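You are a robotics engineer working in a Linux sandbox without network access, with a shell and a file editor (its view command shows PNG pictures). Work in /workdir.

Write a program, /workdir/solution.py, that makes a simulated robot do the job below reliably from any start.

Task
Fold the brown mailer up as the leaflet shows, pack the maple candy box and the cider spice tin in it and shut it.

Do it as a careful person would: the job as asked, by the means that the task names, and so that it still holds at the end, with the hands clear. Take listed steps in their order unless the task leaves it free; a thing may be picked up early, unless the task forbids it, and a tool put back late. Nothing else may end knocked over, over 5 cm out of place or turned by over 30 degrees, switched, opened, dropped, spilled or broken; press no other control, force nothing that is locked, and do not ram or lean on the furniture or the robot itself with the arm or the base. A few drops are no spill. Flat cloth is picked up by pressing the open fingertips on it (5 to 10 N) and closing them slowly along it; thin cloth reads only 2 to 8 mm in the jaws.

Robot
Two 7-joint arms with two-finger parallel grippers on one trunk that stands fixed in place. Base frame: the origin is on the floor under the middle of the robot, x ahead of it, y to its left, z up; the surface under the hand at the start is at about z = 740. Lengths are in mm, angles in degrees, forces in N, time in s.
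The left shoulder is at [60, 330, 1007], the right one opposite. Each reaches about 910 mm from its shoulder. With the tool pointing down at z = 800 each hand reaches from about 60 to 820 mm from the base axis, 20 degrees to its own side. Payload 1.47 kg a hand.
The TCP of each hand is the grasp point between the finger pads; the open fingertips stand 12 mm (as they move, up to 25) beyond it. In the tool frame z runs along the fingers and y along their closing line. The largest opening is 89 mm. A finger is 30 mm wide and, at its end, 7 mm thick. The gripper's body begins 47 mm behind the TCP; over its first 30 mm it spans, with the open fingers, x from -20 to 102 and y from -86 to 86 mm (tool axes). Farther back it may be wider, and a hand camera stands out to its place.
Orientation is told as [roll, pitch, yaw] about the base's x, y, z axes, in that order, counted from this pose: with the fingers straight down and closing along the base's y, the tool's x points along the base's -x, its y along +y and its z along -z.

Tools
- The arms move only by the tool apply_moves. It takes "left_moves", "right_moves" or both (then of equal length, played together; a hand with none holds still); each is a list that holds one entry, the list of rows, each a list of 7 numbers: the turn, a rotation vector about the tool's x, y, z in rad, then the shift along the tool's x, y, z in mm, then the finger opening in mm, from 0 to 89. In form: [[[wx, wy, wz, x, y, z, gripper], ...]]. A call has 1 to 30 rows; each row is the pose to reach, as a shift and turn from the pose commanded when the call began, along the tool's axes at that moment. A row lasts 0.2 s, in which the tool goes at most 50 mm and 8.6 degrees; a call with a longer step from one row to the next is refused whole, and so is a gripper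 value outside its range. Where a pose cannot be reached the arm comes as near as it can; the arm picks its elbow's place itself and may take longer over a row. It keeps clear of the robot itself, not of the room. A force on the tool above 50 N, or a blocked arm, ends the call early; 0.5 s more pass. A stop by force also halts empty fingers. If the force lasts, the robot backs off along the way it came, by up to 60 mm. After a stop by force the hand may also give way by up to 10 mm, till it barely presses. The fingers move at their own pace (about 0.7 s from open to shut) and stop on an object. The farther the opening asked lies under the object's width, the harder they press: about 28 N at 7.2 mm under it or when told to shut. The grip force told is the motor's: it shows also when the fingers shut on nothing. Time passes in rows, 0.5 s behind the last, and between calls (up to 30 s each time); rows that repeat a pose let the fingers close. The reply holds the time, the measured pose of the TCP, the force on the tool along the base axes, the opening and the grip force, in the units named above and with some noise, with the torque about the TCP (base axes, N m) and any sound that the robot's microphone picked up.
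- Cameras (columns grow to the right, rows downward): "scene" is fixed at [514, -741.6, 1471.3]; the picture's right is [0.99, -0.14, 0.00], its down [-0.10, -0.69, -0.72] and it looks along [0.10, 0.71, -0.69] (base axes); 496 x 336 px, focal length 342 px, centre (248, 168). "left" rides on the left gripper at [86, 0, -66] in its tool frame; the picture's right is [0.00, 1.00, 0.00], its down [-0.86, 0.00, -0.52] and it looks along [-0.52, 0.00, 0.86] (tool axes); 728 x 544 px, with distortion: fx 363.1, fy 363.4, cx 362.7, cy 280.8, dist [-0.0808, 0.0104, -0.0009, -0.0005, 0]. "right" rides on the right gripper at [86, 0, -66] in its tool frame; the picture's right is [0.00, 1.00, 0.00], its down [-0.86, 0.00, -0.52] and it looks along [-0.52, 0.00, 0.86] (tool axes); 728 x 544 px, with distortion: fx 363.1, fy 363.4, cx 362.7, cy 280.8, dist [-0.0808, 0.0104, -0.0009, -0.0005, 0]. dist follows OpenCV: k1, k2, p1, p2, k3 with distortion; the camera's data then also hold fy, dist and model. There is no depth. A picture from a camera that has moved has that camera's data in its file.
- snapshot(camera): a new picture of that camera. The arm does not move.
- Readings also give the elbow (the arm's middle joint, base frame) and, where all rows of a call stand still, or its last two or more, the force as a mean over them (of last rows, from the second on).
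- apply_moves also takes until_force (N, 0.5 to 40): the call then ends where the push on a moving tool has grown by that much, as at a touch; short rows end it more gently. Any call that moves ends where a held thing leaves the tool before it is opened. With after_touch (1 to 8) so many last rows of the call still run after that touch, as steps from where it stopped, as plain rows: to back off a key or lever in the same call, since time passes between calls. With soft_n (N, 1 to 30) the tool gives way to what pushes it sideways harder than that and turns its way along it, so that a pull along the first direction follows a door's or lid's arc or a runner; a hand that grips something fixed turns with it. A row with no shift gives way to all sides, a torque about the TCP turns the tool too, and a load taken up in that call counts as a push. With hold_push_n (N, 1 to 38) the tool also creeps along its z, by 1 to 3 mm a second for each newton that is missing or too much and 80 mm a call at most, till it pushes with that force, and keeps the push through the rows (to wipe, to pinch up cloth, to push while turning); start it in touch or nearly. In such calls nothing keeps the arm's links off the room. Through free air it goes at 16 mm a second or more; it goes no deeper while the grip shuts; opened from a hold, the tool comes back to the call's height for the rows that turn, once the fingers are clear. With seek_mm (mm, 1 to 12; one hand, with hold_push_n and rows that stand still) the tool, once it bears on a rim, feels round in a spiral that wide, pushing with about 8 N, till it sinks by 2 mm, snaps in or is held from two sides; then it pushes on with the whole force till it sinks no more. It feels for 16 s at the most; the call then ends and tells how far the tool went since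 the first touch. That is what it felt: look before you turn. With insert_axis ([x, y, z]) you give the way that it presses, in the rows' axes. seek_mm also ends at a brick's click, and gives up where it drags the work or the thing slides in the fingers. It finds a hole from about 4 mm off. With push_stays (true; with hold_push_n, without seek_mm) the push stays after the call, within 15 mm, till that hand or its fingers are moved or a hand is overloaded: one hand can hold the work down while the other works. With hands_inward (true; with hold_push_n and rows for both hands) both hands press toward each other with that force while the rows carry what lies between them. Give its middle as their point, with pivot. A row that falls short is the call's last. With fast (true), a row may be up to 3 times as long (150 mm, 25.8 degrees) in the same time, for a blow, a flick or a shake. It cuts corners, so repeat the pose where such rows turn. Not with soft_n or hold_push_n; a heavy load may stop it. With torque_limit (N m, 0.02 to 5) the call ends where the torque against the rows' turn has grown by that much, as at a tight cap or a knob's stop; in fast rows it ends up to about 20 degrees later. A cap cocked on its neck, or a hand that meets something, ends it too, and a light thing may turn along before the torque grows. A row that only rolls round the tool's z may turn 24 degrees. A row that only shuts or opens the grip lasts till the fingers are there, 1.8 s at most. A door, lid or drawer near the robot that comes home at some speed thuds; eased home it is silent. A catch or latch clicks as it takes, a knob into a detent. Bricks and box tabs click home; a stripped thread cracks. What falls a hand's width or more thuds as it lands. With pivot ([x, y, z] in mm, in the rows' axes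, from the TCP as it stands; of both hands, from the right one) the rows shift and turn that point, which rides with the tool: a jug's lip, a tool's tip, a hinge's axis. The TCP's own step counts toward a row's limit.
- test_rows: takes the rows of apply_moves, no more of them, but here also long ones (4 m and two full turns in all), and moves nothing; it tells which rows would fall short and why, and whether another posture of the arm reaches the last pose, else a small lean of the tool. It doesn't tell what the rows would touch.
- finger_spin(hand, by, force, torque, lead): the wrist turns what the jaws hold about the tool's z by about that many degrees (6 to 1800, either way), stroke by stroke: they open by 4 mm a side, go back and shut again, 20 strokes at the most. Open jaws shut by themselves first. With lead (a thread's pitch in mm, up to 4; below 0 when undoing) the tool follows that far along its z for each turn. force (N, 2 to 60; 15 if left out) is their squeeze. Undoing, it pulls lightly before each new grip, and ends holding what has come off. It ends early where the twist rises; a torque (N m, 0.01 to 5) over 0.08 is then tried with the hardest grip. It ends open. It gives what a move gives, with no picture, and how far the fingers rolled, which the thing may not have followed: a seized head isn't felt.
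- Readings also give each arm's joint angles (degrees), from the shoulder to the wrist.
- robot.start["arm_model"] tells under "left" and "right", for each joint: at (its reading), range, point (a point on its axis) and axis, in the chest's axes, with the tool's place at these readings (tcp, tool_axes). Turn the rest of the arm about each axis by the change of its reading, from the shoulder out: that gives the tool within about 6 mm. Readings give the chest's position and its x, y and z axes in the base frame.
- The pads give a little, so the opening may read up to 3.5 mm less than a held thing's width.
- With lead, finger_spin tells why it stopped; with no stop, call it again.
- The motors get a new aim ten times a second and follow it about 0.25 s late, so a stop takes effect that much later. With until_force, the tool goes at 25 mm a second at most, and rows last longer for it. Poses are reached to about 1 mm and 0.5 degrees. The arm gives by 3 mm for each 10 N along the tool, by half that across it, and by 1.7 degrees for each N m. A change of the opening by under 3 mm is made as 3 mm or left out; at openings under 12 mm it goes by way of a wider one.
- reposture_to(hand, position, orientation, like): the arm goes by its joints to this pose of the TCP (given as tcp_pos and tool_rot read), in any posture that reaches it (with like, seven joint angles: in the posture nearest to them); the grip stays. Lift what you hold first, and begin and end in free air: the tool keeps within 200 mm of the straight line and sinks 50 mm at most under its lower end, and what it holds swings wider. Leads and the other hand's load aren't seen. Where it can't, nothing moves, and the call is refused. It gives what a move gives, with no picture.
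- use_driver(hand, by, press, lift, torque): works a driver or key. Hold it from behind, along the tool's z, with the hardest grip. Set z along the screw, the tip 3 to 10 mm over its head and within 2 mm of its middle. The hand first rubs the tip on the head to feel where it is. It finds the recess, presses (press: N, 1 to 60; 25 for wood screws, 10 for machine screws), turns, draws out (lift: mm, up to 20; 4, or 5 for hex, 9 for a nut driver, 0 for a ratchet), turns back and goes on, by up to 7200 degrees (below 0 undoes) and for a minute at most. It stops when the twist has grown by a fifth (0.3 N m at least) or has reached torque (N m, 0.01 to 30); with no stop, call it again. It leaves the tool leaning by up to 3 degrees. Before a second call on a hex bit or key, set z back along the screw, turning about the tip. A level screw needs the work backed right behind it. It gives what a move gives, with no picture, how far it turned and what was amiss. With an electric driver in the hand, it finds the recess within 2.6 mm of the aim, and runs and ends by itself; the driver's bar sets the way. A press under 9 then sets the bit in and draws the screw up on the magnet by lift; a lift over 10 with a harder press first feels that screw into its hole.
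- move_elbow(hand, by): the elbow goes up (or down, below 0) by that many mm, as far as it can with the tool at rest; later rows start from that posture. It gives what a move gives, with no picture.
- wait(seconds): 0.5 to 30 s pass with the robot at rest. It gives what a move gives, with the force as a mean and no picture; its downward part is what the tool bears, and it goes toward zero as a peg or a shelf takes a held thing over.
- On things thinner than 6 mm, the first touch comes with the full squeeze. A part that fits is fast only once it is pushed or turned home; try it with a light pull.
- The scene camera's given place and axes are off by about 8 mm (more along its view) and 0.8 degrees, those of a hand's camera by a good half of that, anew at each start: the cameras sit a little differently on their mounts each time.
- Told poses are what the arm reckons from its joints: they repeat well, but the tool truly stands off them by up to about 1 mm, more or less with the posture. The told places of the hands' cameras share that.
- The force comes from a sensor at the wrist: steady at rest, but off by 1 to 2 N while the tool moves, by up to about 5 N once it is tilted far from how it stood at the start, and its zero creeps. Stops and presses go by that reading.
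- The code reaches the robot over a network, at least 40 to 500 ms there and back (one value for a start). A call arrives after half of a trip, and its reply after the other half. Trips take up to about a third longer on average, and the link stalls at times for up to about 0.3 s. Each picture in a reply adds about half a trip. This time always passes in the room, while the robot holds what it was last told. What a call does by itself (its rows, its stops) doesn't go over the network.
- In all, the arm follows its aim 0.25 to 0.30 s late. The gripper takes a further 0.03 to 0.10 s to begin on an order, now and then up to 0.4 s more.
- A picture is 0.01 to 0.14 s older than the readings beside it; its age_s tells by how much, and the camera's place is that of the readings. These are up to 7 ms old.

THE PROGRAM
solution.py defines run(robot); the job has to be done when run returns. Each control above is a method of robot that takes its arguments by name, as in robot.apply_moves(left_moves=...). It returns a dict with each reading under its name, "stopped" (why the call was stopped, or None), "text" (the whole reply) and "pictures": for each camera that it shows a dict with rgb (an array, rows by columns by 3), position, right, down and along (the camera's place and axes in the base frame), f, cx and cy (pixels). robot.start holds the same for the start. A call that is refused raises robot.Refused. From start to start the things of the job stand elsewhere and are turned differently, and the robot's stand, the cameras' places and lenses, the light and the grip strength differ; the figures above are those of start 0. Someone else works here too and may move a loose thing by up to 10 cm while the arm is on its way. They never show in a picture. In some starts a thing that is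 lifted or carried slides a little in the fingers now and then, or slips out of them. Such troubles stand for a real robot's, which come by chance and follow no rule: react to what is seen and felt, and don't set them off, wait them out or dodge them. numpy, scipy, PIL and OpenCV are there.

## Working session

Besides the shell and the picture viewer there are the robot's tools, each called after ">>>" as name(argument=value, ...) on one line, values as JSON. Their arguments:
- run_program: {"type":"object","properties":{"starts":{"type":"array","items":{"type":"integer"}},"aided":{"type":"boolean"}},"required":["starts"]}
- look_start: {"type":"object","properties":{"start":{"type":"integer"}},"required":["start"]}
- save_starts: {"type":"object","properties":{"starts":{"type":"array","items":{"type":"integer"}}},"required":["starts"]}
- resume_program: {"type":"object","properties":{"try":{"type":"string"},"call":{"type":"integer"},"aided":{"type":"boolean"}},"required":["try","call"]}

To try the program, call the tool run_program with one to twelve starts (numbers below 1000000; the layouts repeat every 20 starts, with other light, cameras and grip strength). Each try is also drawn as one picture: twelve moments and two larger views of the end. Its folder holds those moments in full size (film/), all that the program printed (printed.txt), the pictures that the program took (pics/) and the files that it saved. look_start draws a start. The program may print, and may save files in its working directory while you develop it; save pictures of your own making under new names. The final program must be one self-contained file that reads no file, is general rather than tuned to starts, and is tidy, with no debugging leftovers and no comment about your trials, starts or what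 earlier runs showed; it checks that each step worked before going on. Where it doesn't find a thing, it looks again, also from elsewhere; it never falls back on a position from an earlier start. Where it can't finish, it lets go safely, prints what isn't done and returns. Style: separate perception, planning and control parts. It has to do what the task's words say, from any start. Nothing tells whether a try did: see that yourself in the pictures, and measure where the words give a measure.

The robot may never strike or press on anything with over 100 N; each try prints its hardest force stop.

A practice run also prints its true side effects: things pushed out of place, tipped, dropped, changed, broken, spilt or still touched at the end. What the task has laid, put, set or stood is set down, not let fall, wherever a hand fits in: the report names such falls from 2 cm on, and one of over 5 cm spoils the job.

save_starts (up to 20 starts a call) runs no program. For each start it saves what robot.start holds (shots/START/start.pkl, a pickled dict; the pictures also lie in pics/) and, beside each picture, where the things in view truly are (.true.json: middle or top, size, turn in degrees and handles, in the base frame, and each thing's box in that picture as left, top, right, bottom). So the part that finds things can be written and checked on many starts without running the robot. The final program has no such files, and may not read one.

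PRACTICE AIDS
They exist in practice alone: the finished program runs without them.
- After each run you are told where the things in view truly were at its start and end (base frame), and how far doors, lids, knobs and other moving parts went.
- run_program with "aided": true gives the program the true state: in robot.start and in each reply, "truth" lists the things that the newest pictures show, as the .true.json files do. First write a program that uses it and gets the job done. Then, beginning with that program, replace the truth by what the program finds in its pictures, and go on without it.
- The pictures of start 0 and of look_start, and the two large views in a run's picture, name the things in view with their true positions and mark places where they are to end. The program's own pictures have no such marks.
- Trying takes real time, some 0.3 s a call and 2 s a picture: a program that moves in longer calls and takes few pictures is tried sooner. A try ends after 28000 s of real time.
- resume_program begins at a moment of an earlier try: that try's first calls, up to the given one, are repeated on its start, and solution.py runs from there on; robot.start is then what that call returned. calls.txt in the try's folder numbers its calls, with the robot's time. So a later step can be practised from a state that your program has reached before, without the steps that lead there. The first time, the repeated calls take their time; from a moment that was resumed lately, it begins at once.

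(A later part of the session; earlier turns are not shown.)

```bash
cd /workdir; cat src/d_control.py
```

```text
# ======================================================================================================================
# Control
# ======================================================================================================================

class ArmModel:
    """An arm's kinematics, to choose its posture."""

    def __init__(self, start, hand):
        model = start["arm_model"][hand]
        chest, axes = vec(*start["chest position"]), np.array(start["chest axes"], float)
        self.zero, self.range = vec(*model["at"]), np.array(model["range"], float)
        self.points = np.array(model["point"]) @ axes + chest
        self.axes = np.array(model["axis"]) @ axes
        self.axes /= np.linalg.norm(self.axes, axis=1)[:, None]
        self.tcp = vec(*model["tcp"]) @ axes + chest
        self.tool = Rotation.from_matrix((np.array(model["tool_axes"]) @ axes).T).as_matrix()

    def forward(self, joints):
        rotation, shift, points, axes = np.eye(3), np.zeros(3), [], []
        for point, axis, angle in zip(self.points, self.axes, joints - self.zero):
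            points.append(rotation @ point + shift)
            axes.append(rotation @ axis)
            joint = turn(axis, angle)
            rotation, shift = rotation @ joint, shift + rotation @ (point - joint @ point)
        return rotation @ self.tcp + shift, rotation @ self.tool, np.array(points), np.array(axes)

    def solve(self, waypoint, seed):
        """Joint angles near the seed that reach the waypoint, or None."""
        joints = seed
        for k in range(60):
            position, rotation, points, axes = self.forward(joints)
            error = np.r_[(waypoint.position - position) / 300, rotation @ turn_between(rotation, waypoint.rotation)]
            jacobian = np.vstack([np.cross(axes, position - points).T / 300, axes.T])
            inverse = jacobian.T @ np.linalg.inv(jacobian @ jacobian.T + 1e-3 * np.eye(6))
            step = inverse @ error
            if k < 45:
                step += 0.3 * (np.eye(7) - inverse @ jacobian) @ np.radians(seed - joints)
            step *= min(1.0, 0.3 / (np.abs(step).max() + 1e-9))
            joints = np.clip(joints + np.degrees(step), self.range[:, 0] + 3, self.range[:, 1] - 3)
        return joints if np.linalg.norm(error) < 0.005 else None

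    def posture(self, waypoint):
        """The posture at a waypoint with the elbow up, the wrist bent down and the joints off their limits."""
        def strain(joints):
            margin = np.minimum(joints - self.range[:, 0], self.range[:, 1] - joints).min()
            return (300 * (joints[5] < 5) + np.abs(joints[[2, 4, 6]]) @ (1, 0.3, 0.2) + 2 * max(0, 25 - margin))

        reach = waypoint.position - self.points[0]
        heading = math.degrees(math.atan2(reach[1], reach[0])) * self.axes[0][2]
        wrists = ((0, 70, -120), (0, 70, 0), (0, 70, 120), (80, 80, -90), (-80, 80, 90), (80, 80, 90),
                  (-80, 80, -90), (50, 60, -130), (-50, 60, -130))
        found = [self.solve(waypoint, vec(heading, 10, 0, 110, *wrist)) for wrist in wrists]
        return min((joints for joints in found if joints is not None), key=strain, default=None)


class Arms:
    """Moves both hands through waypoints and keeps track of what they were told and what they feel."""

    def __init__(self, robot):
        self.robot, self.reading = robot, robot.start
        self.models = {hand: ArmModel(robot.start, hand) for hand in HANDS}
        self.aim = {hand: Waypoint(*self.pose(hand), min(89.0, max(0.0, self.width(hand)))) for hand in HANDS}
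        self.presses, self.loads = {}, {}
        self.clicks = 0

    def pose(self, hand):
        rotation = Rotation.from_euler("xyz", self.reading[f"{hand}_tool_rot"], degrees=True).as_matrix()
        return vec(*self.reading[f"{hand}_tcp_pos"]), rotation @ TOOL_DOWN

    def tips(self, hand):
        position, rotation = self.pose(hand)
        return position + finger_reach(self.width(hand)) * rotation[:, 2]

    def width(self, hand):
        return float(self.reading[f"{hand}_gripper_width"])

    def force(self, hand):
        return vec(*self.reading[f"{hand}_force"])

    def call(self, control, **arguments):
        try:
            self.reading = getattr(self.robot, control)(**arguments)
        except self.robot.Refused as refusal:
            raise Trouble(f"{control} was refused: {refusal}") from refusal
        heard = [line for line in self.reading["text"].split("\n") if "heard" in line]
        self.clicks += sum(line.count("click") for line in heard)
        return self.reading["stopped"]

    def resync(self, hand):
        self.aim[hand] = Waypoint(*self.pose(hand), self.aim[hand].gap)

    def steps(self, hand, waypoints):
        """The waypoints cut into steps of one row each."""
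        last, steps = self.aim[hand], []
        for waypoint in waypoints:
            goal = Waypoint(*(old if new is None else new for new, old in zip(waypoint, last)))
            shift, twist = goal.position - last.position, turn_between(last.rotation, goal.rotation)
            count = max(1, math.ceil(max(np.linalg.norm(shift) / goal.speed,
                                         math.degrees(np.linalg.norm(twist)) / 7.5) - 1e-6))
            steps += [Waypoint(last.position + share * shift,
                               last.rotation @ Rotation.from_rotvec(share * twist).as_matrix(),
                               last.gap + share * (goal.gap - last.gap)) for share in np.arange(1, count + 1) / count]
            last = goal
        return steps

    def rows(self, hand, steps):
        position, rotation = self.aim[hand][:2]
        return [[*turn_between(rotation, step.rotation).tolist(), *((step.position - position) @ rotation).tolist(),
                 float(step.gap)] for step in steps]

    def move(self, hand, *waypoints, **options):
        return self.move_hands({hand: waypoints}, **options)

    def move_hands(self, paths, **options):
        """Play waypoints for one or both hands. True if the move ended at a touch that was asked for."""
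        steps = {hand: self.steps(hand, waypoints) for hand, waypoints in paths.items()}
        length = max(map(len, steps.values()))
        steps = {hand: path + path[-1:] * (length - len(path)) for hand, path in steps.items()}
        done = false_alarms = 0
        while done < length:
            batch = {hand: path[done:done + 30] for hand, path in steps.items()}
            stopped = self.call("apply_moves", **{f"{hand}_moves": [self.rows(hand, path)]
                                                  for hand, path in batch.items()}, **options)
            self.check_loads()
            if not stopped:
                done += 30
                for hand, path in batch.items():
                    self.aim[hand] = path[-1]
                    self.check_arrival(hand, pushing="hold_push_n" in options)
                continue
            row = re.search(r"in row (\d+)", self.reading["text"])
            row = int(row.group(1)) - 1 if row else 0
            for hand, path in batch.items():
                self.aim[hand] = Waypoint(*self.pose(hand), path[min(row, len(path) - 1)].gap)
            touched = "until_force" in options and "as was asked" in stopped
            if not touched and ("left the tool" not in stopped or false_alarms >= 3):
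                raise Trouble(f"a move was stopped: {stopped}")
            for hand in set(self.presses) - set(paths):
                self.resync(hand)
                self.press(hand, self.presses[hand][1])
            if touched:
                return True
            done, false_alarms = done + row, false_alarms + 1
        return False

    def check_loads(self):
        """Fingers that carry a load keep the opening at which they took it."""
        for hand, width in list(self.loads.items()):
            if self.width(hand) < width - 2.5:
                del self.loads[hand]
                self.resync(hand)
                raise Trouble(f"the load slipped out of the {hand} hand")

    def check_arrival(self, hand, pushing):
        position, rotation = self.pose(hand)
        miss = np.linalg.norm(position - self.aim[hand].position) - 0.6 * np.linalg.norm(self.force(hand))
        twist = math.degrees(np.linalg.norm(turn_between(rotation, self.aim[hand].rotation)))
        if pushing or miss > 3 or twist > 3:
            self.resync(hand)
        if not pushing and (miss > 10 or twist > 8):
            raise Trouble(f"the {hand} hand fell short of its aim")

    def swing(self, hand, waypoint):
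        """Go to a waypoint in free air by the joints, into a posture from which the next moves are easy."""
        aim = self.aim[hand]
        if (np.linalg.norm(waypoint.position - aim.position) < 50
                and np.linalg.norm(turn_between(aim.rotation, waypoint.rotation)) < 0.2):
            self.move(hand, waypoint)
            return
        posture = self.models[hand].posture(waypoint)
        if posture is None:
            raise Trouble(f"a pose is out of the {hand} arm's reach")
        orientation = Rotation.from_matrix(waypoint.rotation @ TOOL_DOWN).as_euler("xyz", degrees=True)
        stopped = self.call("reposture_to", hand=hand, position=waypoint.position.tolist(),
                            orientation=orientation.tolist(), like=posture.tolist())
        self.resync(hand)
        if stopped:
            raise Trouble(f"a swing was stopped: {stopped}")
        if abs(waypoint.gap - aim.gap) > 1:
            self.move(hand, fingers(waypoint.gap))

    def press(self, hand, force):
        """Press down from touch and keep pressing. Aiming toward the shoulder offsets the arm's outward give."""
        inward = (self.models[hand].points[0] - self.aim[hand].position) * (1, 1, 0)
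        way = 0.6 * inward / np.linalg.norm(inward) - Z
        way /= np.linalg.norm(way)
        self.presses[hand] = (way, force)
        self.move(hand, *[STAY] * 4, hold_push_n=float(-force * way[2]), push_stays=True,
                  insert_axis=(way @ self.aim[hand].rotation).tolist())
        if self.force(hand)[2] < force / 2:
            raise Trouble(f"the {hand} hand found nothing to press on")

    def let_up(self, hand):
        if hand in self.presses:
            way, _ = self.presses.pop(hand)
            eased = self.aim[hand].position - 9 * way
            steps = self.steps(hand, [Waypoint(eased, speed=4), Waypoint(eased + 14 * Z, speed=7)])
            self.call("apply_moves", **{f"{hand}_moves": [self.rows(hand, steps)]})
            self.resync(hand)

    def rise(self, hand, height, speed=40.0):
        """Lift the fingertips to at least that height."""
        lift = height - self.tips(hand)[2]
        if lift > 1:
            self.move(hand, shifted(self.aim[hand], lift * Z, speed))

    def wait(self, seconds):
        self.call("wait", seconds=seconds)

    def picture(self, hand):
        return self.robot.snapshot(camera=hand)["pictures"][hand]
```

```bash
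cd /workdir; cat src/e_job.py
```

```text
# ======================================================================================================================
# The job
# ======================================================================================================================

TRIES = 3
HOLD_FORCE = 25.0
SAFE_HEIGHT = 130.0


class Job:
    """The steps. Each one can begin with the hands clear, checks its own result and raises Trouble if that is amiss."""

    def __init__(self, robot):
        self.arms = Arms(robot)
        self.seen = Tracker(self.arms.picture)
        self.holder = self.goal = None
        self.loose = set()

    @property
    def frame(self):
        return self.seen.frame

    def steps(self):
        return [("find the mailer, the candy box and the tin", self.survey),
                ("slide the blank to the table's edge", self.slide_blank),
                ("fold up the back wall", self.fold_back_wall),
                ("fold up the front wall", self.fold_front_wall),
                ("fold in the left ears", lambda: self.fold_ears("left")),
                ("fold in the right ears", lambda: self.fold_ears("right")),
                ("lock the right wall", self.lock_right_wall),
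                ("lock the left wall", self.lock_left_wall),
                ("draw the box onto the table", self.draw_box_in),
                ("bend the lid's left wing", lambda: self.bend_wing("left")),
                ("bend the lid's right wing", lambda: self.bend_wing("right")),
                ("bend the tuck flap", self.bend_flap),
                (f"pack the {CANDY.name}", lambda: self.pack(CANDY, CARD)),
                (f"pack the {TIN.name}", lambda: self.pack(TIN, CARD + CANDY.height)),
                ("shut the lid", self.shut_lid)]

    def attempt(self, what, step):
        for again in range(TRIES):
            try:
                if again:
                    self.recover()
                step()
                return True
            except Trouble as trouble:
                print(f"Trying to {what}: {trouble}.")
        return False

    def recover(self):
        self.let_go()
        if self.goal:
            self.clear_view()
            self.look(play=10.0)

    def let_go(self):
        """Set down what is carried, free both hands and lift them, each as far as it can go."""
        arms = self.arms
        for hand in sorted(HANDS, key=lambda hand: hand == self.holder):
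            try:
                arms.let_up(hand)
                if arms.loads.pop(hand, None):
                    height = arms.tips(hand)[2] - self.seen.table_z - GRIP_HEIGHT
                    arms.move(hand, shifted(arms.aim[hand], -height * Z, 5), until_force=6)
                if arms.aim[hand].gap < arms.width(hand) - 1.2:
                    arms.move(hand, fingers(min(WIDE_OPEN, arms.width(hand) + 12)), STAY)
                arms.rise(hand, self.seen.table_z + SAFE_HEIGHT, 15)
            except Trouble as trouble:
                print(f"Freeing the {hand} hand: {trouble}.")
        self.holder = None

    # ---- Shared moves and checks -----------------------------------------------------------------------------------

    def stand_back(self, hand, outward=False):
        """Take a hand up and aside, to where its camera sees the mailer."""
        if hand == self.holder:
            self.holder = None
        self.arms.let_up(hand)
        self.arms.rise(hand, self.seen.table_z + SAFE_HEIGHT)
        self.arms.swing(hand, look_pose(self.frame, hand, outward))

    def clear_view(self):
        for hand in sorted(HANDS, key=lambda hand: hand == self.holder):
            self.stand_back(hand)

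    def look(self, play=3.0):
        """Measure the mailer and its loose panels, if need be from elsewhere. Gives the views that showed it."""
        views = self.seen.views()
        if self.seen.follow(views, dict.fromkeys(self.loose, play)):
            return views
        for outward in (True, False):
            for hand in HANDS:
                if hand != self.holder:
                    self.stand_back(hand, outward)
            views = self.seen.views()
            if self.seen.search(views, dict.fromkeys(self.loose, 8.0)):
                return views
        raise Trouble("the mailer is not to be seen")

    def begin_fold(self, angles):
        self.seen.anticipate(angles)
        self.loose.update(angles)

    def check_fold(self, least, *names):
        """Check that the panels which were just folded, or the named ones, stand at this angle or more."""
        names = names or list(self.seen.outcomes[0])
        self.look(5.0)
        for name in names:
            if self.seen.angles[name] < least:
                raise Trouble(f"the {name} stands at only {self.seen.angles[name]:.0f} degrees")

    def pin(self, hand, above, on, force):
        """Press on the mailer to hold it, and measure it once it is held."""
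        self.arms.move(hand, *above)
        if self.arms.move(hand, shifted(on, 7 * Z), until_force=6):
            raise Trouble(f"the {hand} hand met something on its way down")
        self.arms.move(hand, on._replace(speed=3))
        self.arms.press(hand, force)
        self.holder, last = hand, self.frame
        self.look()
        if not self.frame.near(last, 10, 5):
            raise Trouble("the mailer has moved")

    def hold_floor(self, hand, u, v):
        if hand != self.holder:
            self.clear_view()
            *above, on = [tips_at(self.frame, (u, v, w), HOLDING) for w in (SAFE_HEIGHT, 70, 2)]
            self.pin(hand, above, on, HOLD_FORCE)

    def crease(self, hand, fold, seconds, back):
        self.arms.move(hand, *fold)
        self.arms.wait(seconds)
        self.arms.move(hand, *back)

    # ---- Finding and placing the blank -----------------------------------------------------------------------------

    def survey(self):
        table = Frame(0, 0, self.seen.table_z, 0)
        for x, y, height in ((500, 170, 240), (450, 200, 330), (580, 260, 260)):
            for hand, s in SIDE.items():
                self.arms.swing(hand, tips_at(table, (x, s * y, height), upright(s * 10)))
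            views = self.seen.views()
            if self.seen.find_blank(views):
                break
        else:
            raise Trouble("the blank or the table's edge is not to be seen")
        corners = cage_corners(self.frame, self.seen.edge.moved(OVERHANG, 0))
        for hand in HANDS:
            self.arms.swing(hand, cage_pose(self.frame, corners[hand], 12, 190))
        views += self.seen.views()
        if not self.seen.calibrate(views):
            raise Trouble("the views of the blank do not agree")
        for item in (CANDY, TIN):
            if not self.seen.find_item(item, views):
                self.search_item(item)
        self.goal, in_the_way = work_place(self.frame, self.seen.edge, self.seen.places)
        for item in in_the_way:
            self.set_aside(item)

    def slide_blank(self):
        flat = self.seen.angles.get("back", 0) < 10
        for _ in range(6):
            if not flat:
                self.goal = self.seen.edge.moved(OVERHANG, self.seen.edge.to_local(self.frame.origin)[1])
            miss = self.goal.to_local(self.frame.origin)
            if abs(miss[0]) < 4 and abs(miss[1]) < 15 and abs(self.frame.yaw - self.goal.yaw) < 1.5:
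                return
            corners = cage_corners(self.frame, self.goal, flat)
            heights = self.land_beside(corners)
            if heights:
                frames = slide_frames(self.frame, self.goal)
                self.arms.move_hands({
                    hand: [cage_pose(frames[0], corner, 12, heights[hand])]
                    + [cage_pose(frame, corner, 0, heights[hand], 20) for frame in frames]
                    + [cage_pose(self.goal, corner, 6, w) for w in (heights[hand], 150)]
                    for hand, corner in corners.items()})
                self.seen.frame = self.goal
            for hand in HANDS:
                self.arms.rise(hand, self.seen.table_z + 148)
            self.look()
        raise Trouble("the blank does not come to lie at the edge")

    def keep_at_edge(self, right_play=25.0):
        """Slide the partly folded blank back if it has strayed from the table's edge."""
        left, right = (self.seen.inset(SIDE[hand] * 215) - OVERHANG for hand in HANDS)
        if not (-25 < left < 25 and -25 < right < right_play):
            self.clear_view()
            self.slide_blank()
            self.clear_view()

    def land_beside(self, corners):
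        """Set the fingertips on the table in the blank's corners. Their heights, or None if the blank has moved."""
        start = self.frame
        for hand in HANDS:
            self.arms.swing(hand, cage_pose(start, corners[hand], 12, 150))
        self.arms.move_hands({hand: [cage_pose(start, corners[hand], 12, 12)] for hand in HANDS})
        if not (self.seen.follow(self.seen.views(), {}) and self.frame.near(start, 5, 2)):
            return None
        heights = {}
        for hand in HANDS:
            if self.arms.move(hand, cage_pose(start, corners[hand], 12, -6, 5), until_force=4):
                heights[hand] = self.arms.tips(hand)[2] - 1.5 - self.seen.table_z
        if not heights or max(heights.values()) - min(heights.values()) > 2.2:
            return None
        return {hand: heights.get(hand, min(heights.values()) + 0.7) for hand in HANDS}

    # ---- Walls -----------------------------------------------------------------------------------------------------

    def fold_back_wall(self):
        """Pressing the overhanging front wall tips the blank's far end up, so that a finger gets under it."""
        self.slide_blank()
        frame, arms = self.frame, self.arms
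        beside = back_pusher(frame, 15, 190, 90, 25, -170, 40)
        arms.swing("right", shifted(beside, vec(-60, -30, 150)))
        arms.swing("left", leaning_press(frame, -100, 130))
        arms.move_hands({"left": [leaning_press(frame, -100, 8)], "right": [shifted(beside, 60 * Z), beside]})
        dip = (100 - self.seen.inset()) * sind(14) / cosd(14)
        arms.move("left", leaning_press(frame, -100, 3, 5), leaning_press(frame, -98, 3 - dip, 3))
        arms.move("right", back_pusher(frame, 15, 190, 90, 25, -66, 30))
        arms.move("left", *[leaning_press(frame, *pose) for pose in
                            ((-100, 5, 5), (-100, 30), (-16, 30), (-16, 6, 10), (-16, 2, 3))])
        arms.press("left", HOLD_FORCE)
        self.holder = "left"
        fold, back = back_wall_paths(frame)
        self.begin_fold({"back": 74.0})
        self.crease("right", fold, 10, back)
        self.stand_back("right")
        self.check_fold(62)

    def fold_front_wall(self):
        self.keep_at_edge()
        self.hold_floor("right", 20, -45)
        fold, back = front_wall_paths(self.frame)
        self.arms.swing("left", shifted(fold[0], vec(0, 60, 40)))
        self.begin_fold({"front": 78.0})
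        self.crease("left", fold, 10, back)
        self.stand_back("left")
        self.check_fold(66)

    def fold_ears(self, hand):
        self.keep_at_edge()
        self.hold_floor(OTHER[hand], *((20, -45) if hand == "left" else (2, 48)))
        if hand == "right" and self.seen.angles["back"] < 68:
            self.straighten_walls(front=False)
        walls = [wall for wall in ("back", "front") if self.seen.angles.get(f"{hand} {wall} ear", 0) < 82]
        self.begin_fold({f"{hand} {wall} ear": 90.0 for wall in walls})
        for wall in walls:
            fold, back = ear_paths(self.frame, hand, wall, self.seen.angles[wall])
            if wall == walls[0]:
                self.arms.swing(hand, shifted(fold[0], vec(0, SIDE[hand] * 20, 120)))
            self.crease(hand, fold, 7, back)
        self.stand_back(hand)
        self.check_fold(82)

    def straighten_walls(self, front):
        path = straightening_path(self.frame, self.seen.angles, front)
        self.arms.swing("right", path[0])
        self.begin_fold({"back": 74.0, "front": 78.0} if front else {"back": 74.0})
        self.arms.move("right", *path)
        self.stand_back("right")
        self.check_fold(62)

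    def lift_strip(self, hand):
        path = strip_lift_path(self.frame, hand, self.seen.edge)
        self.arms.swing(hand, path[0])
        self.arms.move(hand, *path)

    def clamp_ears(self):
        """Hold the front and back wall upright: pull the left ears down onto the floor, then ease them a little."""
        self.arms.let_up("left")
        self.arms.move("left", *ear_grip_path(self.frame, min(self.seen.angles["front"], self.seen.angles["back"])))
        if not 1.5 < self.arms.width("left") < 12:
            raise Trouble("the left ears are not between the fingers")
        self.begin_fold({"front": 90.0, "back": 90.0})
        self.arms.move("left", ear_pull_pose(self.frame, -6), STAY)
        self.arms.move("left", ear_pull_pose(self.frame, self.arms.tips("left")[2] - self.seen.table_z + 2.5), STAY)
        self.check_fold(82)

    def lock_right_wall(self):
        flat = self.seen.angles.get("right outer", 0) < 20
        if flat:
            self.keep_at_edge(right_play=7.0)
        self.hold_floor("left", 2, 48)
        if flat:
            self.straighten_walls(front=True)
            self.begin_fold({"right outer": 44.0})
            self.lift_strip("right")
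            self.arms.move("right", *strip_crease_path(self.frame, "right"))
            self.stand_back("right")
            self.check_fold(30)
        self.clamp_ears()
        self.roll_strip("right")

    def lock_left_wall(self):
        self.clear_view()
        self.look(play=5.0)
        if self.seen.angles.get("left outer", 0) < 20 and not -20 < self.seen.inset(215) - OVERHANG < 4:
            self.move_box("right", self.seen.edge.moved(OVERHANG, self.seen.edge.to_local(self.frame.origin)[1], 1.5))
        self.hold_floor("right", 0, -48)
        self.roll_strip("left")

    def roll_strip(self, hand):
        """Roll a side strip over the ears and press its top till the tabs click into the floor's slots."""
        arms, clicks = self.arms, self.arms.clicks
        creases = [f"{hand} {name}" for name in ("outer", "top", "inner")]
        outer, top, inner = (self.seen.angles.get(name, 0.0) for name in creases)
        over, straddle, pinch = strip_roll_paths(self.frame, hand)
        if top + inner > 60:
            path = strip_regrip_path(self.frame, hand, outer) + straddle[3:]
        elif outer > 20:
            path = strip_return_path(self.frame, hand) + over + straddle
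        else:
            path = strip_lift_path(self.frame, hand, self.seen.edge) + over + straddle
        sprung = ((52, 45, 50), (52, 40, 75), (80, 70, 30), (45, 20, 15), (outer, top, inner))
        self.seen.outcomes = [dict(zip(creases, angles)) for angles in sprung]
        arms.swing(hand, path[0])
        self.crease(hand, path, 6, pinch + [fingers(14), STAY, STAY, STAY, fingers(26), STAY])
        arms.resync(hand)
        arms.move(hand, wall_top_pose(self.frame, hand, 75, 26), fingers(0), STAY,
                  wall_top_pose(self.frame, hand, 62, speed=3))
        arms.press(hand, 22)
        arms.let_up(hand)
        if arms.clicks < clicks + 2:
            raise Trouble("the tabs did not click home")
        fixed = ["front", "back", f"{hand} front ear", f"{hand} back ear", *creases]
        self.seen.angles.update(dict.fromkeys(fixed, 90.0))
        self.seen.outcomes = [{}]
        self.loose -= set(fixed)
        self.let_go()

    # ---- Lid -------------------------------------------------------------------------------------------------------

    def move_box(self, hand, goal):
        """Slide the box by one of its locked side walls."""
        self.clear_view()
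        self.look()
        self.arms.move(hand, wall_top_pose(self.frame, hand, 100, 30), wall_top_pose(self.frame, hand, 30, 30, 20),
                       fingers(0), STAY, STAY, STAY)
        if not 5 < self.arms.width(hand) < 15:
            raise Trouble(f"the {hand} wall is not between the fingers")
        self.arms.move(hand, wall_top_pose(goal, hand, 30.5, speed=12), STAY, fingers(30), STAY,
                       wall_top_pose(goal, hand, 110, 30))
        self.seen.frame = goal
        self.clear_view()
        self.look()
        if not self.frame.near(goal, 12, 5):
            raise Trouble("the box did not follow the hand")

    def draw_box_in(self):
        self.move_box("left", self.seen.edge.moved(INSET, self.seen.edge.to_local(self.frame.origin)[1]))

    def bend_wing(self, hand):
        self.hold_floor(OTHER[hand], -20, -20 if hand == "left" else 35)
        fold, back = wing_paths(self.frame, hand)
        self.arms.swing(hand, fold[0])
        self.begin_fold({f"{hand} wing": 96.0})
        self.crease(hand, fold + [STAY] * 2, 8, back)
        self.stand_back(hand)
        self.check_fold(84)

    def bend_flap(self):
        self.hold_floor("left", -20, 35)
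        self.crease_flap()

    def crease_flap(self):
        take, fold, back = flap_paths(self.frame, self.seen.angles.get("lid", 0.0))
        self.arms.swing("right", take[0])
        self.arms.move("right", *take)
        if not 1.2 < self.arms.width("right") < 8:
            raise Trouble("the tuck flap is not between the fingers")
        self.begin_fold({"lid": -55.0, "flap": 64.0})
        self.crease("right", fold, 6, back)
        self.arms.move("right", tips_at(self.frame, (60, -190, 230), upright(90)))
        self.stand_back("right")
        self.check_fold(45, "flap")

    def shut_lid(self):
        arms = self.arms
        self.clear_view()
        arms.swing("left", shifted(rim_press(self.frame, 170), vec(15, 45, 0)))
        self.pin("left", [rim_press(self.frame, 100)], rim_press(self.frame, 61), 22)
        if self.seen.angles["flap"] < 45:
            self.crease_flap()
        forward, tuck, home = closing_paths(self.frame, self.seen.angles["lid"])
        arms.swing("right", forward[0])
        self.loose = {"lid", "flap"}
        self.seen.outcomes = [{"lid": lid, "flap": flap} for lid, flap in
                              ((90, 90), (72, 90), (50, 70), (50, 20), (50, -30), (15, 64), (15, 0), (-40, 64))]
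        for path in (forward, tuck, home):
            arms.move("right", *path)
        arms.wait(5)
        arms.move("right", shifted(arms.aim["right"], 40 * Z, 4))
        self.clear_view()
        arms.swing("right", shifted(profile_pose(self.frame), 90 * Z))
        arms.move("right", profile_pose(self.frame))
        self.check_fold(84, "lid")
        self.stand_back("right")

    # ---- Items -----------------------------------------------------------------------------------------------------

    def search_item(self, item):
        """Look for an item from several places over the table."""
        for du, dv in ((110, 300), (200, 420), (40, 420), (230, 150)):
            for hand, s in SIDE.items():
                self.arms.swing(hand, tips_at(self.seen.edge, (du, s * dv, 280), upright(s * 90)))
                if self.seen.find_item(item, self.seen.views([hand])):
                    return
        raise Trouble(f"the {item.name} is not to be seen")

    def pick(self, item):
        """Grip an item across its width. It is looked at on the way down, since it may be moved meanwhile."""
        for again in range(4):
            place = self.seen.places[item]
            hand = "left" if self.frame.to_local(place.origin)[1] > 0 else "right"
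            self.arms.rise(hand, self.seen.table_z + SAFE_HEIGHT)
            self.arms.swing(hand, item_pose(place, item, hand, 150, WIDE_OPEN))
            if not self.seen.find_item(item, self.seen.views([hand])):
                self.search_item(item)
                continue
            for height in (70, 28):
                self.arms.move(hand, item_pose(self.seen.places[item], item, hand, height, WIDE_OPEN))
                in_sight = self.seen.find_item(item, self.seen.views([hand]))
            if (in_sight or again) and self.grip(hand, item):
                return hand
        raise Trouble(f"the {item.name} did not come between the fingers")

    def grip(self, hand, item):
        arms, place = self.arms, self.seen.places[item]
        arms.move(hand, item_pose(place, item, hand, 28, WIDE_OPEN))
        if arms.move(hand, item_pose(place, item, hand, GRIP_HEIGHT, WIDE_OPEN, 8), until_force=8):
            return False
        arms.move(hand, fingers(item.width - SQUEEZE), STAY, STAY, STAY)
        if not -4.5 < arms.width(hand) - item.width < 3:
            arms.move(hand, fingers(WIDE_OPEN), STAY)
            return False
        arms.loads[hand] = arms.width(hand)
        return True

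    def release(self, hand, item):
        del self.arms.loads[hand]
        self.arms.move(hand, fingers(item.width + 6), STAY, STAY)
        self.arms.rise(hand, self.seen.table_z + SAFE_HEIGHT, 20)

    def set_aside(self, item):
        hand = self.pick(item)
        place, gap = self.seen.places[item], item.width - SQUEEZE
        spot = parking_place(self.frame, self.goal, item, place)
        self.arms.move(hand, item_pose(place, item, hand, 18, gap, 8), item_pose(spot, item, hand, 18, gap, 20),
                       item_pose(spot, item, hand, GRIP_HEIGHT + 1, gap, 4))
        self.release(hand, item)
        self.seen.places[item] = spot

    def is_packed(self, item):
        self.clear_view()
        return self.seen.shows_packed(item, self.look())

    def pack(self, item, level):
        """Lay an item in the box, on what lies that high in it."""
        if self.is_packed(item):
            return
        hand = self.pick(item)
        *carry, lay = packing_path(self.frame, item, hand, self.seen.places[item], level)
        self.arms.move(hand, *carry)
        self.arms.move(hand, lay, until_force=6)
        self.release(hand, item)
        if not self.is_packed(item):
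            raise Trouble(f"the {item.name} is not to be seen in the mailer")


def run(robot):
    job = Job(robot)
    steps = job.steps()
    for number, (what, step) in enumerate(steps):
        if not job.attempt(what, step):
            job.let_go()
            print("Not done: " + "; ".join(what for what, _ in steps[number:]) + ".")
            return
    print("The mailer is folded, packed and shut.")
```

```bash
cd /workdir; cat dev/dry.py; cat /tmp/lc.py; cat dev/build.py; cat dev/ed.py; cat dev/lg.sh
```

```text
"""dry.py start [verbose]: run the job on a kinematic fake"""
import sys,subprocess
sys.path.insert(0,'/workdir/dev')
subprocess.run(['python3','/workdir/dev/build.py','sol'])
import sol as S, numpy as np, fake, json
from lib import rpy,ang
import earc
from scipy.spatial import cKDTree
EDGE={i:(390 if i in(2,3,7,8,11,12,13,19) else 440) for i in range(20)}
class Yes(float):
    def __lt__(s,o): return True
    def __gt__(s,o): return True
    def __sub__(s,o): return s
    def __bool__(s): return True
def mailer_dist(P,shape):
    best=(999,'')
    for k,(n,p) in enumerate(S.PANELS.items()):
        Q=(P-shape.shifts[k])@shape.rotations[k]; e=np.roll(p.outline,-1,0)-p.outline
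        nn=np.stack([e[:,1],-e[:,0]],1); nn/=np.linalg.norm(nn,axis=1)[:,None]
        d=np.hypot(np.maximum(0,(Q[:,:2]@nn.T-(p.outline*nn).sum(1)).max(1)),Q[:,2]-1.5)-1.5
        best=min(best,(d.min(),n))
    return best
class F2(fake.Fake):
    job=None; step=''
    def note(s,key,val,txt):
        k=(s.step,key)
        if k not in s.notes or val<s.notes[k][0]: s.notes[k]=(val,f'#{s.n} {txt}')
    def audit(s,hs,swing=False):
        C={h:s.cloud(h) for h in s.arm}
        for h in hs:
            a=s.arm[h]; q=s.q[h]; mg=np.minimum(q-a.lim[:,0],a.lim[:,1]-q); P,N=C[h]
            if mg.min()<8 and not swing: s.note('joint',mg.min(),f'{h} J{mg.argmin()+1}')
            k=(P[:,0]>s.edge)&np.array([not n.startswith(('pad','bar')) for n in N])
            if k.any() and P[k,2].min()<750: s.note('table',P[k,2].min()-740,f'{h} {N[k][P[k,2].argmin()]}')
            k=P[:,2]<760
            if k.any() and P[k,0].min()<200: s.note('plate',P[k,0].min()-170,f'{h} {N[k][P[k,0].argmin()]}')
            for it,pl in s.job.seen.places.items():
                if 'pack' in s.step or 'shut' in s.step or 'find' in s.step: continue
                d=np.linalg.norm(np.maximum(np.abs(pl.to_local(P)-(0,0,8))-(it.length/2,it.width/2,8),0),axis=1)
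                if d.min()<10: s.note('item',d.min(),f'{h} {N[d.argmin()]} {it.name}')
            if s.job.frame is not None and (swing or s.free):
                d,n=mailer_dist(P[::3],S.Shape(s.job.frame,s.job.seen.angles))
                if d<20: s.note('swing' if swing else 'free',d,f'{h} {n}')
        for h in hs:
            if s.job.frame is not None and 3<=s.k<=8:
                P,N=C[h]; A=s.job.seen.angles
                for bw in (s.bw or (A.get('back',0),)):
                    for n,(d,i) in earc.dists(s.job.frame.to_local(P),{**A,'back':bw},['left wing','right wing']+(['lid'] if s.k not in(6,) else [])).items():
                        if d<22: s.note(n,d,f'{h} {N[i]} bw{bw:.0f} tip{s.job.frame.to_local(s.pose[h][0]+24*s.pose[h][1][:,2]).round()}')
        dd,j=cKDTree(C['left'][0]).query(C['right'][0],distance_upper_bound=40); k=dd.argmin()
        if dd[k]<18: s.note('hands',dd[k],('swing ' if swing else '')+C['left'][1][j[k]]+'/'+C['right'][1][k])
    def apply_moves(s,left_moves=None,right_moves=None,until_force=None,**kw):
        mv={h:m[0] for h,m in (('left',left_moves),('right',right_moves)) if m}; p0=dict(s.pose); s.n+=1; stopped=None
        for i in range(len(next(iter(mv.values())))):
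            for h,m in mv.items():
                r=np.array(m[i]); p,R=p0[h]; p=p+R@r[3:6]; R=R@S.Rotation.from_rotvec(r[:3]).as_matrix()
                assert np.linalg.norm(p-s.pose[h][0])<=50.01 and ang(R,s.pose[h][1])<=8.6 and 0<=r[6]<=89,(s.n,i,r)
                if until_force and p[2]-24<741.5 and p[0]>s.edge-12 and 'slide' in s.step: p[2]=765.3; stopped='as was asked'
                s.pose[h]=(p,R); s.g[h]=r[6]; q,ep,er=s.arm[h].ik(p,R,s.q[h],margin=1); s.q[h]=q
                if ep+er>1: s.note('MISS',-(ep+er),h)
            s.audit(mv); s.t+=.2
            if stopped: break
        s.t+=.75; r=s.reply(stopped); r['left_force']=r['right_force']=[0,0,25] if 'hold_push_n' in kw else [0,0,0]
        return r
    def reposture_to(s,hand,position,orientation,like=None):
        a=s.arm[hand]; p=np.array(position); R=rpy(*orientation); q0=s.q[hand]; q=a.ik(p,R,like,it=100)[0]; s.n+=1
        for f in np.linspace(0,1,12)[1:]:
            s.q[hand]=q0+f*(q-q0); s.pose[hand]=a.fk(s.q[hand])[:2]; s.audit([hand],True)
        s.pose[hand]=(p,R); s.t+=1+np.abs(q-q0).max()/60
        if s.verbose: print('   swing',s.n,hand,q.round().astype(int).tolist())
        return s.reply()
def dry(i,verbose=False):
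    R=F2(i,EDGE[i],verbose); R.notes={}; R.free=False; T={t['name']:t for t in R.truth}
    fr=lambda t,dy=0:S.Frame(*t['centre'][:2],740,t['yaw']+dy)
    class Tr(S.Tracker):
        def views(s,hands=S.HANDS): R.n+=len(hands); R.pics=getattr(R,'pics',0)+len(hands); return [0]*len(hands)
        def find_blank(s,v): s.frame=fr(T['brown mailer'],90); s.frame=S.Frame(*s.frame.origin,S.wrap(s.frame.yaw)); s.edge=S.Frame(EDGE[i],0,740,0); return True
        def calibrate(s,v): return True
        def find_item(s,it,v): s.places.setdefault(it,fr(T[it.name])); return True
        def follow(s,*a,**k): s.angles={**s.angles,**s.outcomes[0]}; s.outcomes=[{}]; return True
        def shows_packed(s,it,v):
            s.__dict__.setdefault('pk',[]).append(it); return s.pk.count(it)>1
    class Ar(S.Arms):
        def width(s,h): return Yes(super().width(h))
        def press(s,h,f): super().press(h,f); s.clicks+=2
        def check_loads(s): pass
    class J(S.Job):
        def set_aside(s,it): print('   ASIDE',it.name); super().set_aside(it)
    J.__init__
    S_T,S_A=S.Tracker,S.Arms; S.Tracker,S.Arms=Tr,Ar; job=J(R); S.Tracker,S.Arms=S_T,S_A; R.job=job
    for R.k,(what,step) in enumerate(job.steps()):
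        R.step=what; R.bw={3:(62,77),4:(62,77),5:(62,77)}.get(R.k)
        try: step()
        except S.Trouble as t: print(' TROUBLE',what,t); break
        if verbose: print(what,R.n,round(R.t))
    print(f'start {i} goal {job.goal.origin[:2].round()} t={R.t:.0f} calls={R.n} pics={R.pics}')
    for (st,k),(v,t) in R.notes.items(): print(f'   {st[:26]}: {k} {v:.0f} {t}')
if __name__=='__main__':
    for i in sys.argv[1].split(','): dry(int(i),len(sys.argv)>2)
import sys; sys.path.insert(0,'/workdir/dev')
from earc import *
np.set_printoptions(precision=0,suppress=True)
f,t,h=closing_paths(F,-55)
ops=[145,145,145]+[o for o in(150,145,130,115,100,90,75,60)]
for w,o in zip(f,ops):
    o=min(o,145); r,s=panel_poses({'back':90,'lid':90-o,'flap':64})['flap']
    tip=r@vec(270,-25,1.5)+s; hinge=r@vec(217,-25,1.5)+s
    print(o,'tips',w.position+finger_reach(w.gap)*w.rotation[:,2],'flap tip in tool',(tip-w.position)@w.rotation,'hinge',(hinge-w.position)@w.rotation)
"""build.py final | dev [statefile] [stop_after_step] [crutch]"""
import sys,glob
src=''.join(open(f).read() for f in sorted(glob.glob('/workdir/src/[a-e]_*.py')))
open('/workdir/dev/sol.py','w').write(src)
if sys.argv[1]=='dev':
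    kw=dict(a.split('=') for a in sys.argv[2:])
    src+='\n\nDEV=%r\n'%kw+open('/workdir/dev/hooks.py').read()
if sys.argv[1]!='sol': open('/workdir/solution.py','w').write(src)
G,B,P,C,J=['/workdir/src/'+f for f in ('a_geometry.py','b_perception.py','c_planning.py','d_control.py','e_job.py')]
def sub(f,a,b):
    s=open(f).read(); assert s.count(a)==1,(f,s.count(a),a); open(f,'w').write(s.replace(a,b))
def between(f,a,b,new):
    s=open(f).read(); i=s.index(a); j=s.index(b,i) if b else len(s); open(f,'w').write(s[:i]+new+s[j:])
#!/bin/bash
# lg.sh RUN from to : log lines by call number, short
awk -v a=$2 -v b=$3 '{n=$1+0} n>=a && n<=b && $2!="repos"' /workdir/runs/$1/log.txt | sed 's/ apply//; s/\[ */[/g; s/  */ /g; s/stopped in row//; s/(the readings are from after the stop)//; s/the force on the tool passed its limit at//' | cut -c1-${4:-150}
```

```bash
cd /workdir/dev; python3 dry.py 0,2; python3 /tmp/lc.py; cat hooks.py; cat earc.py | head -60
```

```text
start 0 goal [467. -10.] t=529 calls=258 pics=62
   fold up the front wall: lid 10 #40 right box bw77 tip[ 20. -45.   2.]
   fold in the left ears: lid 16 #52 left pad1 bw77 tip[ 43. 100.  40.]
   fold in the left ears: left wing 19 #52 left bar1 bw77 tip[ 43. 100.  40.]
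   fold in the right ears: lid 8 #61 right box bw77 tip[ 24. -42.  10.]
   fold in the right ears: right wing 19 #71 right bar-1 bw77 tip[  43. -100.   40.]
   lock the right wall: right wing 7 #101 right box bw90 tip[ -4. -80.  41.]
   lock the right wall: table 10 #87 right knuckle1
   lock the right wall: left wing 3 #107 left box bw90 tip[ 0. 95. 11.]
   lock the left wall: lid -0 #128 right box bw90 tip[  4. -45.  10.]
   lock the left wall: right wing 19 #114 right box bw90 tip[  0. -48.  70.]
   lock the left wall: table 10 #121 left knuckle-1
   lock the left wall: left wing 7 #122 left box bw90 tip[-4. 80. 41.]
   lock the left wall: hands 17 #122 body/body
   draw the box onto the tabl: lid -1 #135 left pad-1 bw90 tip[ 59.  95. 110.]
   draw the box onto the tabl: left wing -1 #135 left pad1 bw90 tip[ 59.  95. 110.]
   bend the lid's left wing: swing 15 #150 left left wing
   bend the lid's right wing: swing 15 #168 right right wing
   shut the lid: MISS -361 #244 right
   shut the lid: joint 1 #243 right J4
   shut the lid: table -37 #248 right knuckle-1
   shut the lid: swing -1 #248 right flap
start 2 goal [417. -10.] t=527 calls=258 pics=62
   fold up the front wall: lid 10 #40 right box bw77 tip[ 20. -45.   2.]
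   fold up the front wall: plate 27 #45 left body
   fold in the left ears: lid 16 #52 left pad1 bw77 tip[ 43. 100.  40.]
   fold in the left ears: left wing 19 #52 left bar1 bw77 tip[ 43. 100.  40.]
   fold in the right ears: lid 8 #61 right box bw77 tip[ 24. -42.  10.]
   fold in the right ears: right wing 19 #71 right bar-1 bw77 tip[  43. -100.   40.]
   lock the right wall: right wing 7 #101 right box bw90 tip[ -4. -80.  41.]
   lock the right wall: table 10 #87 right knuckle1
   lock the right wall: left wing 3 #107 left box bw90 tip[ 0. 95. 11.]
   lock the left wall: lid -0 #128 right box bw90 tip[  4. -45.  10.]
   lock the left wall: right wing 19 #114 right box bw90 tip[  0. -48.  70.]
   lock the left wall: table 10 #121 left knuckle-1
   lock the left wall: left wing 7 #122 left box bw90 tip[-4. 80. 41.]
   lock the left wall: hands 17 #122 body/body
   draw the box onto the tabl: lid -1 #135 left pad-1 bw90 tip[ 59.  95. 110.]
   draw the box onto the tabl: left wing -1 #135 left pad1 bw90 tip[ 59.  95. 110.]
   bend the lid's left wing: swing 18 #150 left left wing
   bend the lid's right wing: swing 17 #168 right right wing
145 tips [103. -90. 260.] flap tip in tool [-65. -28. 108.] hinge [-65. -36. 161.]
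145 tips [130. -25. 184.] flap tip in tool [ 0. -2. 32.] hinge [  0. -18.  83.]
145 tips [125. -25. 115.] flap tip in tool [  0.  16. -34.] hinge [  0. -11.  11.]
145 tips [115. -25. 115.] flap tip in tool [  0.   7. -38.] hinge [  0. -20.   7.]
145 tips [110. -25. 121.] flap tip in tool [  0.  -0. -35.] hinge [  0. -28.  11.]
130 tips [ 89. -25. 139.] flap tip in tool [  0.   8. -30.] hinge [  0. -30.   7.]
115 tips [ 60. -25. 148.] flap tip in tool [  0.  11. -29.] hinge [ -0. -34.  -1.]
100 tips [ 31. -25. 147.] flap tip in tool [  0.  16. -29.] hinge [ -0. -35. -13.]
90 tips [ 15. -25. 143.] flap tip in tool [  0.  23. -26.] hinge [  0. -30. -20.]
75 tips [  0. -25. 140.] flap tip in tool [ 0. 35. -5.] hinge [  0. -16. -17.]
60 tips [-14. -25. 138.] flap tip in tool [ 0. 37. 24.] hinge [ 0. -7. -6.]
import pickle as _pk, time as _time, copy as _copy
np.set_printoptions(precision=1,suppress=True,linewidth=200)
_D=dict(n=0,truth={},fresh={},log=[],t=0)
def _ab(n): return {'front':'FW','back':'BW','lid':'LID','flap':'TF'}.get(n) or ''.join(w[0] for w in n.split()).upper()
_TN={'front wall':'front','back wall':'back','lid':'lid','tuck flap':'flap'}
for _h in HANDS: _TN.update({f'{_h} front ear':f'{_h} front ear',f'{_h} back ear':f'{_h} back ear',f'{_h} outer wall':f'{_h} outer',f'{_h} wall top':f'{_h} top',f'{_h} inner wall':f'{_h} inner',f'{_h} lid wing':f'{_h} wing'})
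def _true_angles(T): return {k:T['brown mailer '+n]['now'] for n,k in _TN.items() if 'brown mailer '+n in T}
def _true_frame(T):
    if 'brown mailer' not in T: return None
    m=T['brown mailer']; yaw=wrap(m['yaw']+90); A=[(0,0)]; B=[m['centre'][:2]]
    for n,uv in {'front wall':(-54,0),'back wall':(54,0),'left outer wall':(0,98),'right outer wall':(0,-98)}.items():
        if 'brown mailer '+n in T: A.append(uv); B.append(T['brown mailer '+n]['pivot'][:2])
    A=np.array(A,float);B=np.array(B,float)
    if len(A)>=4:
        a=A-A.mean(0); c=B-B.mean(0); yaw=float(np.clip(math.degrees(math.atan2((a[:,0]*c[:,1]-a[:,1]*c[:,0]).sum(),(a*c).sum())),yaw-.5,yaw+.5))
    return Frame(*(B.mean(0)-turn(Z,yaw)[:2,:2]@A.mean(0)),740,yaw)
def _fv(F): return vec(*F.origin[:2],F.yaw)
def _take(r):
    if r.get('truth'):
        _D['fresh']={t['name']:t for t in r['truth']}
        for n in ('brown mailer',CANDY.name,TIN.name):
            if n in _D['fresh'] and n in _D['truth']:
                d=vec(*_D['fresh'][n]['centre'])-_D['truth'][n]['centre']
                if np.linalg.norm(d)>(7 if n[0]=='b' else 2.5):
                    o=f"  {_D['n']} MOVED {n[:5]} {d} to {_D['fresh'][n]['centre']}"; _D['log'].append(o)
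                    if not _D['job'].arms.loads and _D.get('k') not in(1,8) and not (n[0]!='b' and _D.get('k',0)>11): print(o)
        _D['truth'].update(_D['fresh'])
class _Rob:
    def __init__(s,r): s._r=r; s.start=r.start; s.Refused=r.Refused; _take(r.start)
    def __getattr__(s,k):
        f=getattr(s._r,k)
        def g(**a):
            _D['n']+=1; r=f(**a); _take(r); _D['t']=r.get('t',_D['t'])
            if k=='snapshot': _D.setdefault('acc',{}).update(_D['fresh']); return r
            J=_D['job']; o=''
            for h in HANDS:
                if J.frame is not None and (h+'_moves' in a or a.get('hand')==h or k=='wait'):
                    R=Rotation.from_euler('xyz',r[h+'_tool_rot'],degrees=True).as_matrix()@TOOL_DOWN
                    o+=f" {h[0]}{J.frame.to_local(vec(*r[h+'_tcp_pos'])+finger_reach(r[h+'_gripper_width'])*R[:,2])} F{vec(*r[h+'_force'])} w{r[h+'_gripper_width']}"
            ex=[l.split('; the commanded')[0] for l in r['text'].split('\n') if l.startswith(('stopped','heard','row ')) or 'short' in l]
            ta=_true_angles(_D['fresh'])
            _D['log'].append(f"{_D['n']} {k[:5]}{o} {ex or ''} "+' '.join(f'{_ab(n)}{v:.0f}' for n,v in ta.items() if abs(v)>1))
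            ex=[e for e in ex if 'as was asked' not in e and 'click' not in e]
            if ex: print('  NOTE',_D['n'],ex)
            return r
        return g
_follow=Tracker.follow
def _follow2(s,views,play,least_quality=0.62):
    g=(_fv(s.frame),{**s.angles,**s.outcomes[0]}); outs=s.outcomes; _fm=globals()['fit_mailer']; got=[]; slack=(8.,8.,3.)
    def fm(*a): got.append(_fm(*a)); return got[-1]
    globals()['fit_mailer']=fm
    try: ok=_follow(s,views,play,least_quality)
    finally: globals()['fit_mailer']=_fm
    fit=max(got,key=lambda f:f.evidence+20*(f is got[0])); play={**play,**dict.fromkeys(outs[0],12.)}
    T=_D.pop('acc',{}); TF=_true_frame(T); ta=_true_angles(T); F=fit.shape.frame
    _D.setdefault('fits',[]).append(dict(n=_D['n'],pos=[(v.camera,list(v.picture['position'])) for v in views],mounts=s.mounts,guess=g,play=play,slack=slack,edge=_fv(s.edge),true=None if TF is None else _fv(TF),ta=ta,fit=(_fv(F),dict(fit.shape.angles))))
    o=f"  {_D['n']} fit q{fit.quality:.2f} ev{fit.evidence:.0f}{'' if fit is got[0] else ' ALT'} {_fv(F)}"; bad=not ok or fit is not got[0]
    if TF: e=_fv(F)-_fv(TF); o+=f' e{e}'; bad|=np.abs(e[:2]).max()>4 or abs(e[2])>2
    for n in play:
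        a=fit.shape.angles[n]
        if n in ta:
            if abs(a-ta[n])>3 or play[n]>6: o+=f" {_ab(n)}{a:.0f}/{ta[n]:.0f}"
            bad|=abs(a-ta[n])>(8 if 'ear' in n or 'wing' in n or n in('lid','flap') else 5)
        elif play[n]>6: o+=f" {_ab(n)}{a:.0f}"
    if DEV.get('crutch') and TF and bad:
        s.frame=TF; s.angles={**s.angles,**outs[0],**ta}; s.outcomes=[{}]; o+=' CRUTCH'; ok=True
    _D['log'].append(o)
    if not DEV.get('quiet') or bad or fit.quality<.6: print(o)
    return ok
Tracker.follow=_follow2
_cal=Tracker.calibrate
def _cal2(s,views):
    ok=_cal(s,views); TF=_true_frame(_D['truth'])
    print('  cal',ok,_fv(s.frame),'' if TF is None else _fv(s.frame)-_fv(TF),'edge',_fv(s.edge)); return ok
Tracker.calibrate=_cal2
_fi=Tracker.find_item
def _fi2(s,item,views):
    ok=_fi(s,item,views); t=_D['fresh'].get(item.name) or _D['truth'].get(item.name)
    e=_fv(s.places[item]) if ok else None
    if ok and t: e=e-vec(*t['centre'][:2],t['yaw']); e[2]=wrap(e[2],180)
    o=f"  {_D['n']} {item.name[:5]} {e}"; _D['log'].append(o)
    if not ok or not DEV.get('quiet'): print(o)
    return ok
Tracker.find_item=_fi2
_sp=Tracker.shows_packed
def _sp2(s,item,views):
    ok=_sp(s,item,views); t=_D['truth'].get(item.name)
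    o=f"  {_D['n']} packed {item.name[:5]} {ok} {s.frame.to_local(t['centre']) if t else ''}"; _D['log'].append(o)
    if t and ok!=bool(np.all(np.abs(s.frame.to_local(t['centre'])[:2])<(54,98))): print(o,'WRONG')
    return ok
Tracker.shows_packed=_sp2
def _dump(job):
    c=lambda v:('F',*v.origin,v.yaw) if isinstance(v,Frame) else v
    S={k:c(v) for k,v in vars(job.seen).items() if k not in('camera','places')}; S['places']={i.name:c(p) for i,p in job.seen.places.items()}
    return dict(seen=S,job={k:c(v) for k,v in vars(job).items() if k not in('arms','seen','taken')},aim={h:tuple(w) for h,w in job.arms.aim.items()},presses=job.arms.presses,n=_D['n'])
def _load(job,d):
    c=lambda v:Frame(*v[1:]) if isinstance(v,tuple) and len(v)==5 and isinstance(v[0],str) else v
    for k,v in d['seen'].items(): setattr(job.seen,k,c(v))
    job.seen.places={i:c(d['seen']['places'][i.name]) for i in (CANDY,TIN) if i.name in d['seen']['places']}
    for k,v in d['job'].items(): setattr(job,k,c(v))
    job.arms.aim={h:Waypoint(*w) for h,w in d['aim'].items()}; job.arms.presses=d['presses']; _D['n']=d['n']
def run(robot):
    job=Job(_Rob(robot)); _D['job']=job; steps=job.steps(); first=k=0; states={}
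    if 'state' in DEV:
        first=int(DEV['step']); _load(job,_pk.load(open(DEV['state'],'rb'))[first])
    if 'tries' in DEV: globals()['TRIES']=int(DEV['tries'])
    try:
        if 'pre' in DEV: exec(open(DEV['pre']).read(),globals(),dict(job=job))
        for k in range(first,int(DEV.get('last',len(steps)-1))+1):
            _D['k']=k; what,step=steps[k]; states[k]=_copy.deepcopy(_dump(job)); _D['log'].append(f'== {k} {what}')
            if not DEV.get('quiet'): print(f"{k} {what[:28]} @{_D['n']} t{_D['t']:.0f}")
            if not job.attempt(what,step):
                print('FAILED at',k,what,_D['n']); job.let_go(); break
        else: states[k+1]=_copy.deepcopy(_dump(job)); print('END',_D['n'],_D['t'])
    finally:
        _pk.dump(states,open('states.pkl','wb')); _pk.dump(_D.get('fits'),open('fits.pkl','wb')); open('log.txt','w').write('\n'.join(_D['log']))
"""clearance of the hand along ear paths"""
import sys,subprocess
sys.path.insert(0,'/workdir/dev')
subprocess.run(['python3','/workdir/dev/build.py','sol'])
import sol as S, numpy as np, fake
from sol import *
F=Frame(0,0,0,0)
def dists(P,angles,names):
    sh=Shape(F,angles); out={}
    for k,(n,p) in enumerate(PANELS.items()):
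        if n not in names: continue
        Q=(P-sh.shifts[k])@sh.rotations[k]; e=np.roll(p.outline,-1,0)-p.outline
        nn=np.stack([e[:,1],-e[:,0]],1); nn/=np.linalg.norm(nn,axis=1)[:,None]
        d=np.hypot(np.maximum(0,(Q[:,:2]@nn.T-(p.outline*nn).sum(1)).max(1)),Q[:,2]-1.5)-1.5
        out[n]=(d.min(),d.argmin())
    return out
def pusher(hand,wall,wall_angle,rotation,angle,radius=31.,clearance=0.,rho=31):
    s,way=SIDE[hand],1 if wall=='back' else -1; name=f'{hand} {wall} ear'
    pose,shift=panel_poses({wall:wall_angle,name:angle})[name]
    point=pose@vec(way*(HALF_DEPTH+rho),s*(EAR_HINGE+radius),-clearance)+shift
    return tips_at(F,point-contact(rotation,pose[:,2]*(1,1,0))*(1,1,0),rotation,0.,20)
def cloud(w):
    P,N=fake.hand_pts(w.gap); return w.position+P@w.rotation.T,N
def report(wp,angles,names):
    P,N=cloud(wp); d=dists(P,angles,names)
    k=(np.abs(P[:,1])>225)|((P[:,0]>65)&(np.abs(P[:,1])>146))
    return ' '.join(f"{''.join(x[0] for x in n.split())}:{v:.0f}{N[i][:3]}" for n,(v,i) in d.items() if v<15)+(f' low{P[k,2].min():.0f}' if k.any() else '')
if __name__=='__main__':
  for hd,sl in((93,27),(103,27),(103,36)):
    for bw in(62,76):
        print(hd,sl,bw)
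        R=pointing(-hd,sl,X)
        for a,c in ((0,14),(20,0),(60,0),(100,0),(140,0),(163,0)):
            print('   ',a,report(pusher('left','back',bw,R,a,clearance=c),{'back':bw,'front':78},['left wing','lid','back','left front ear']))
```

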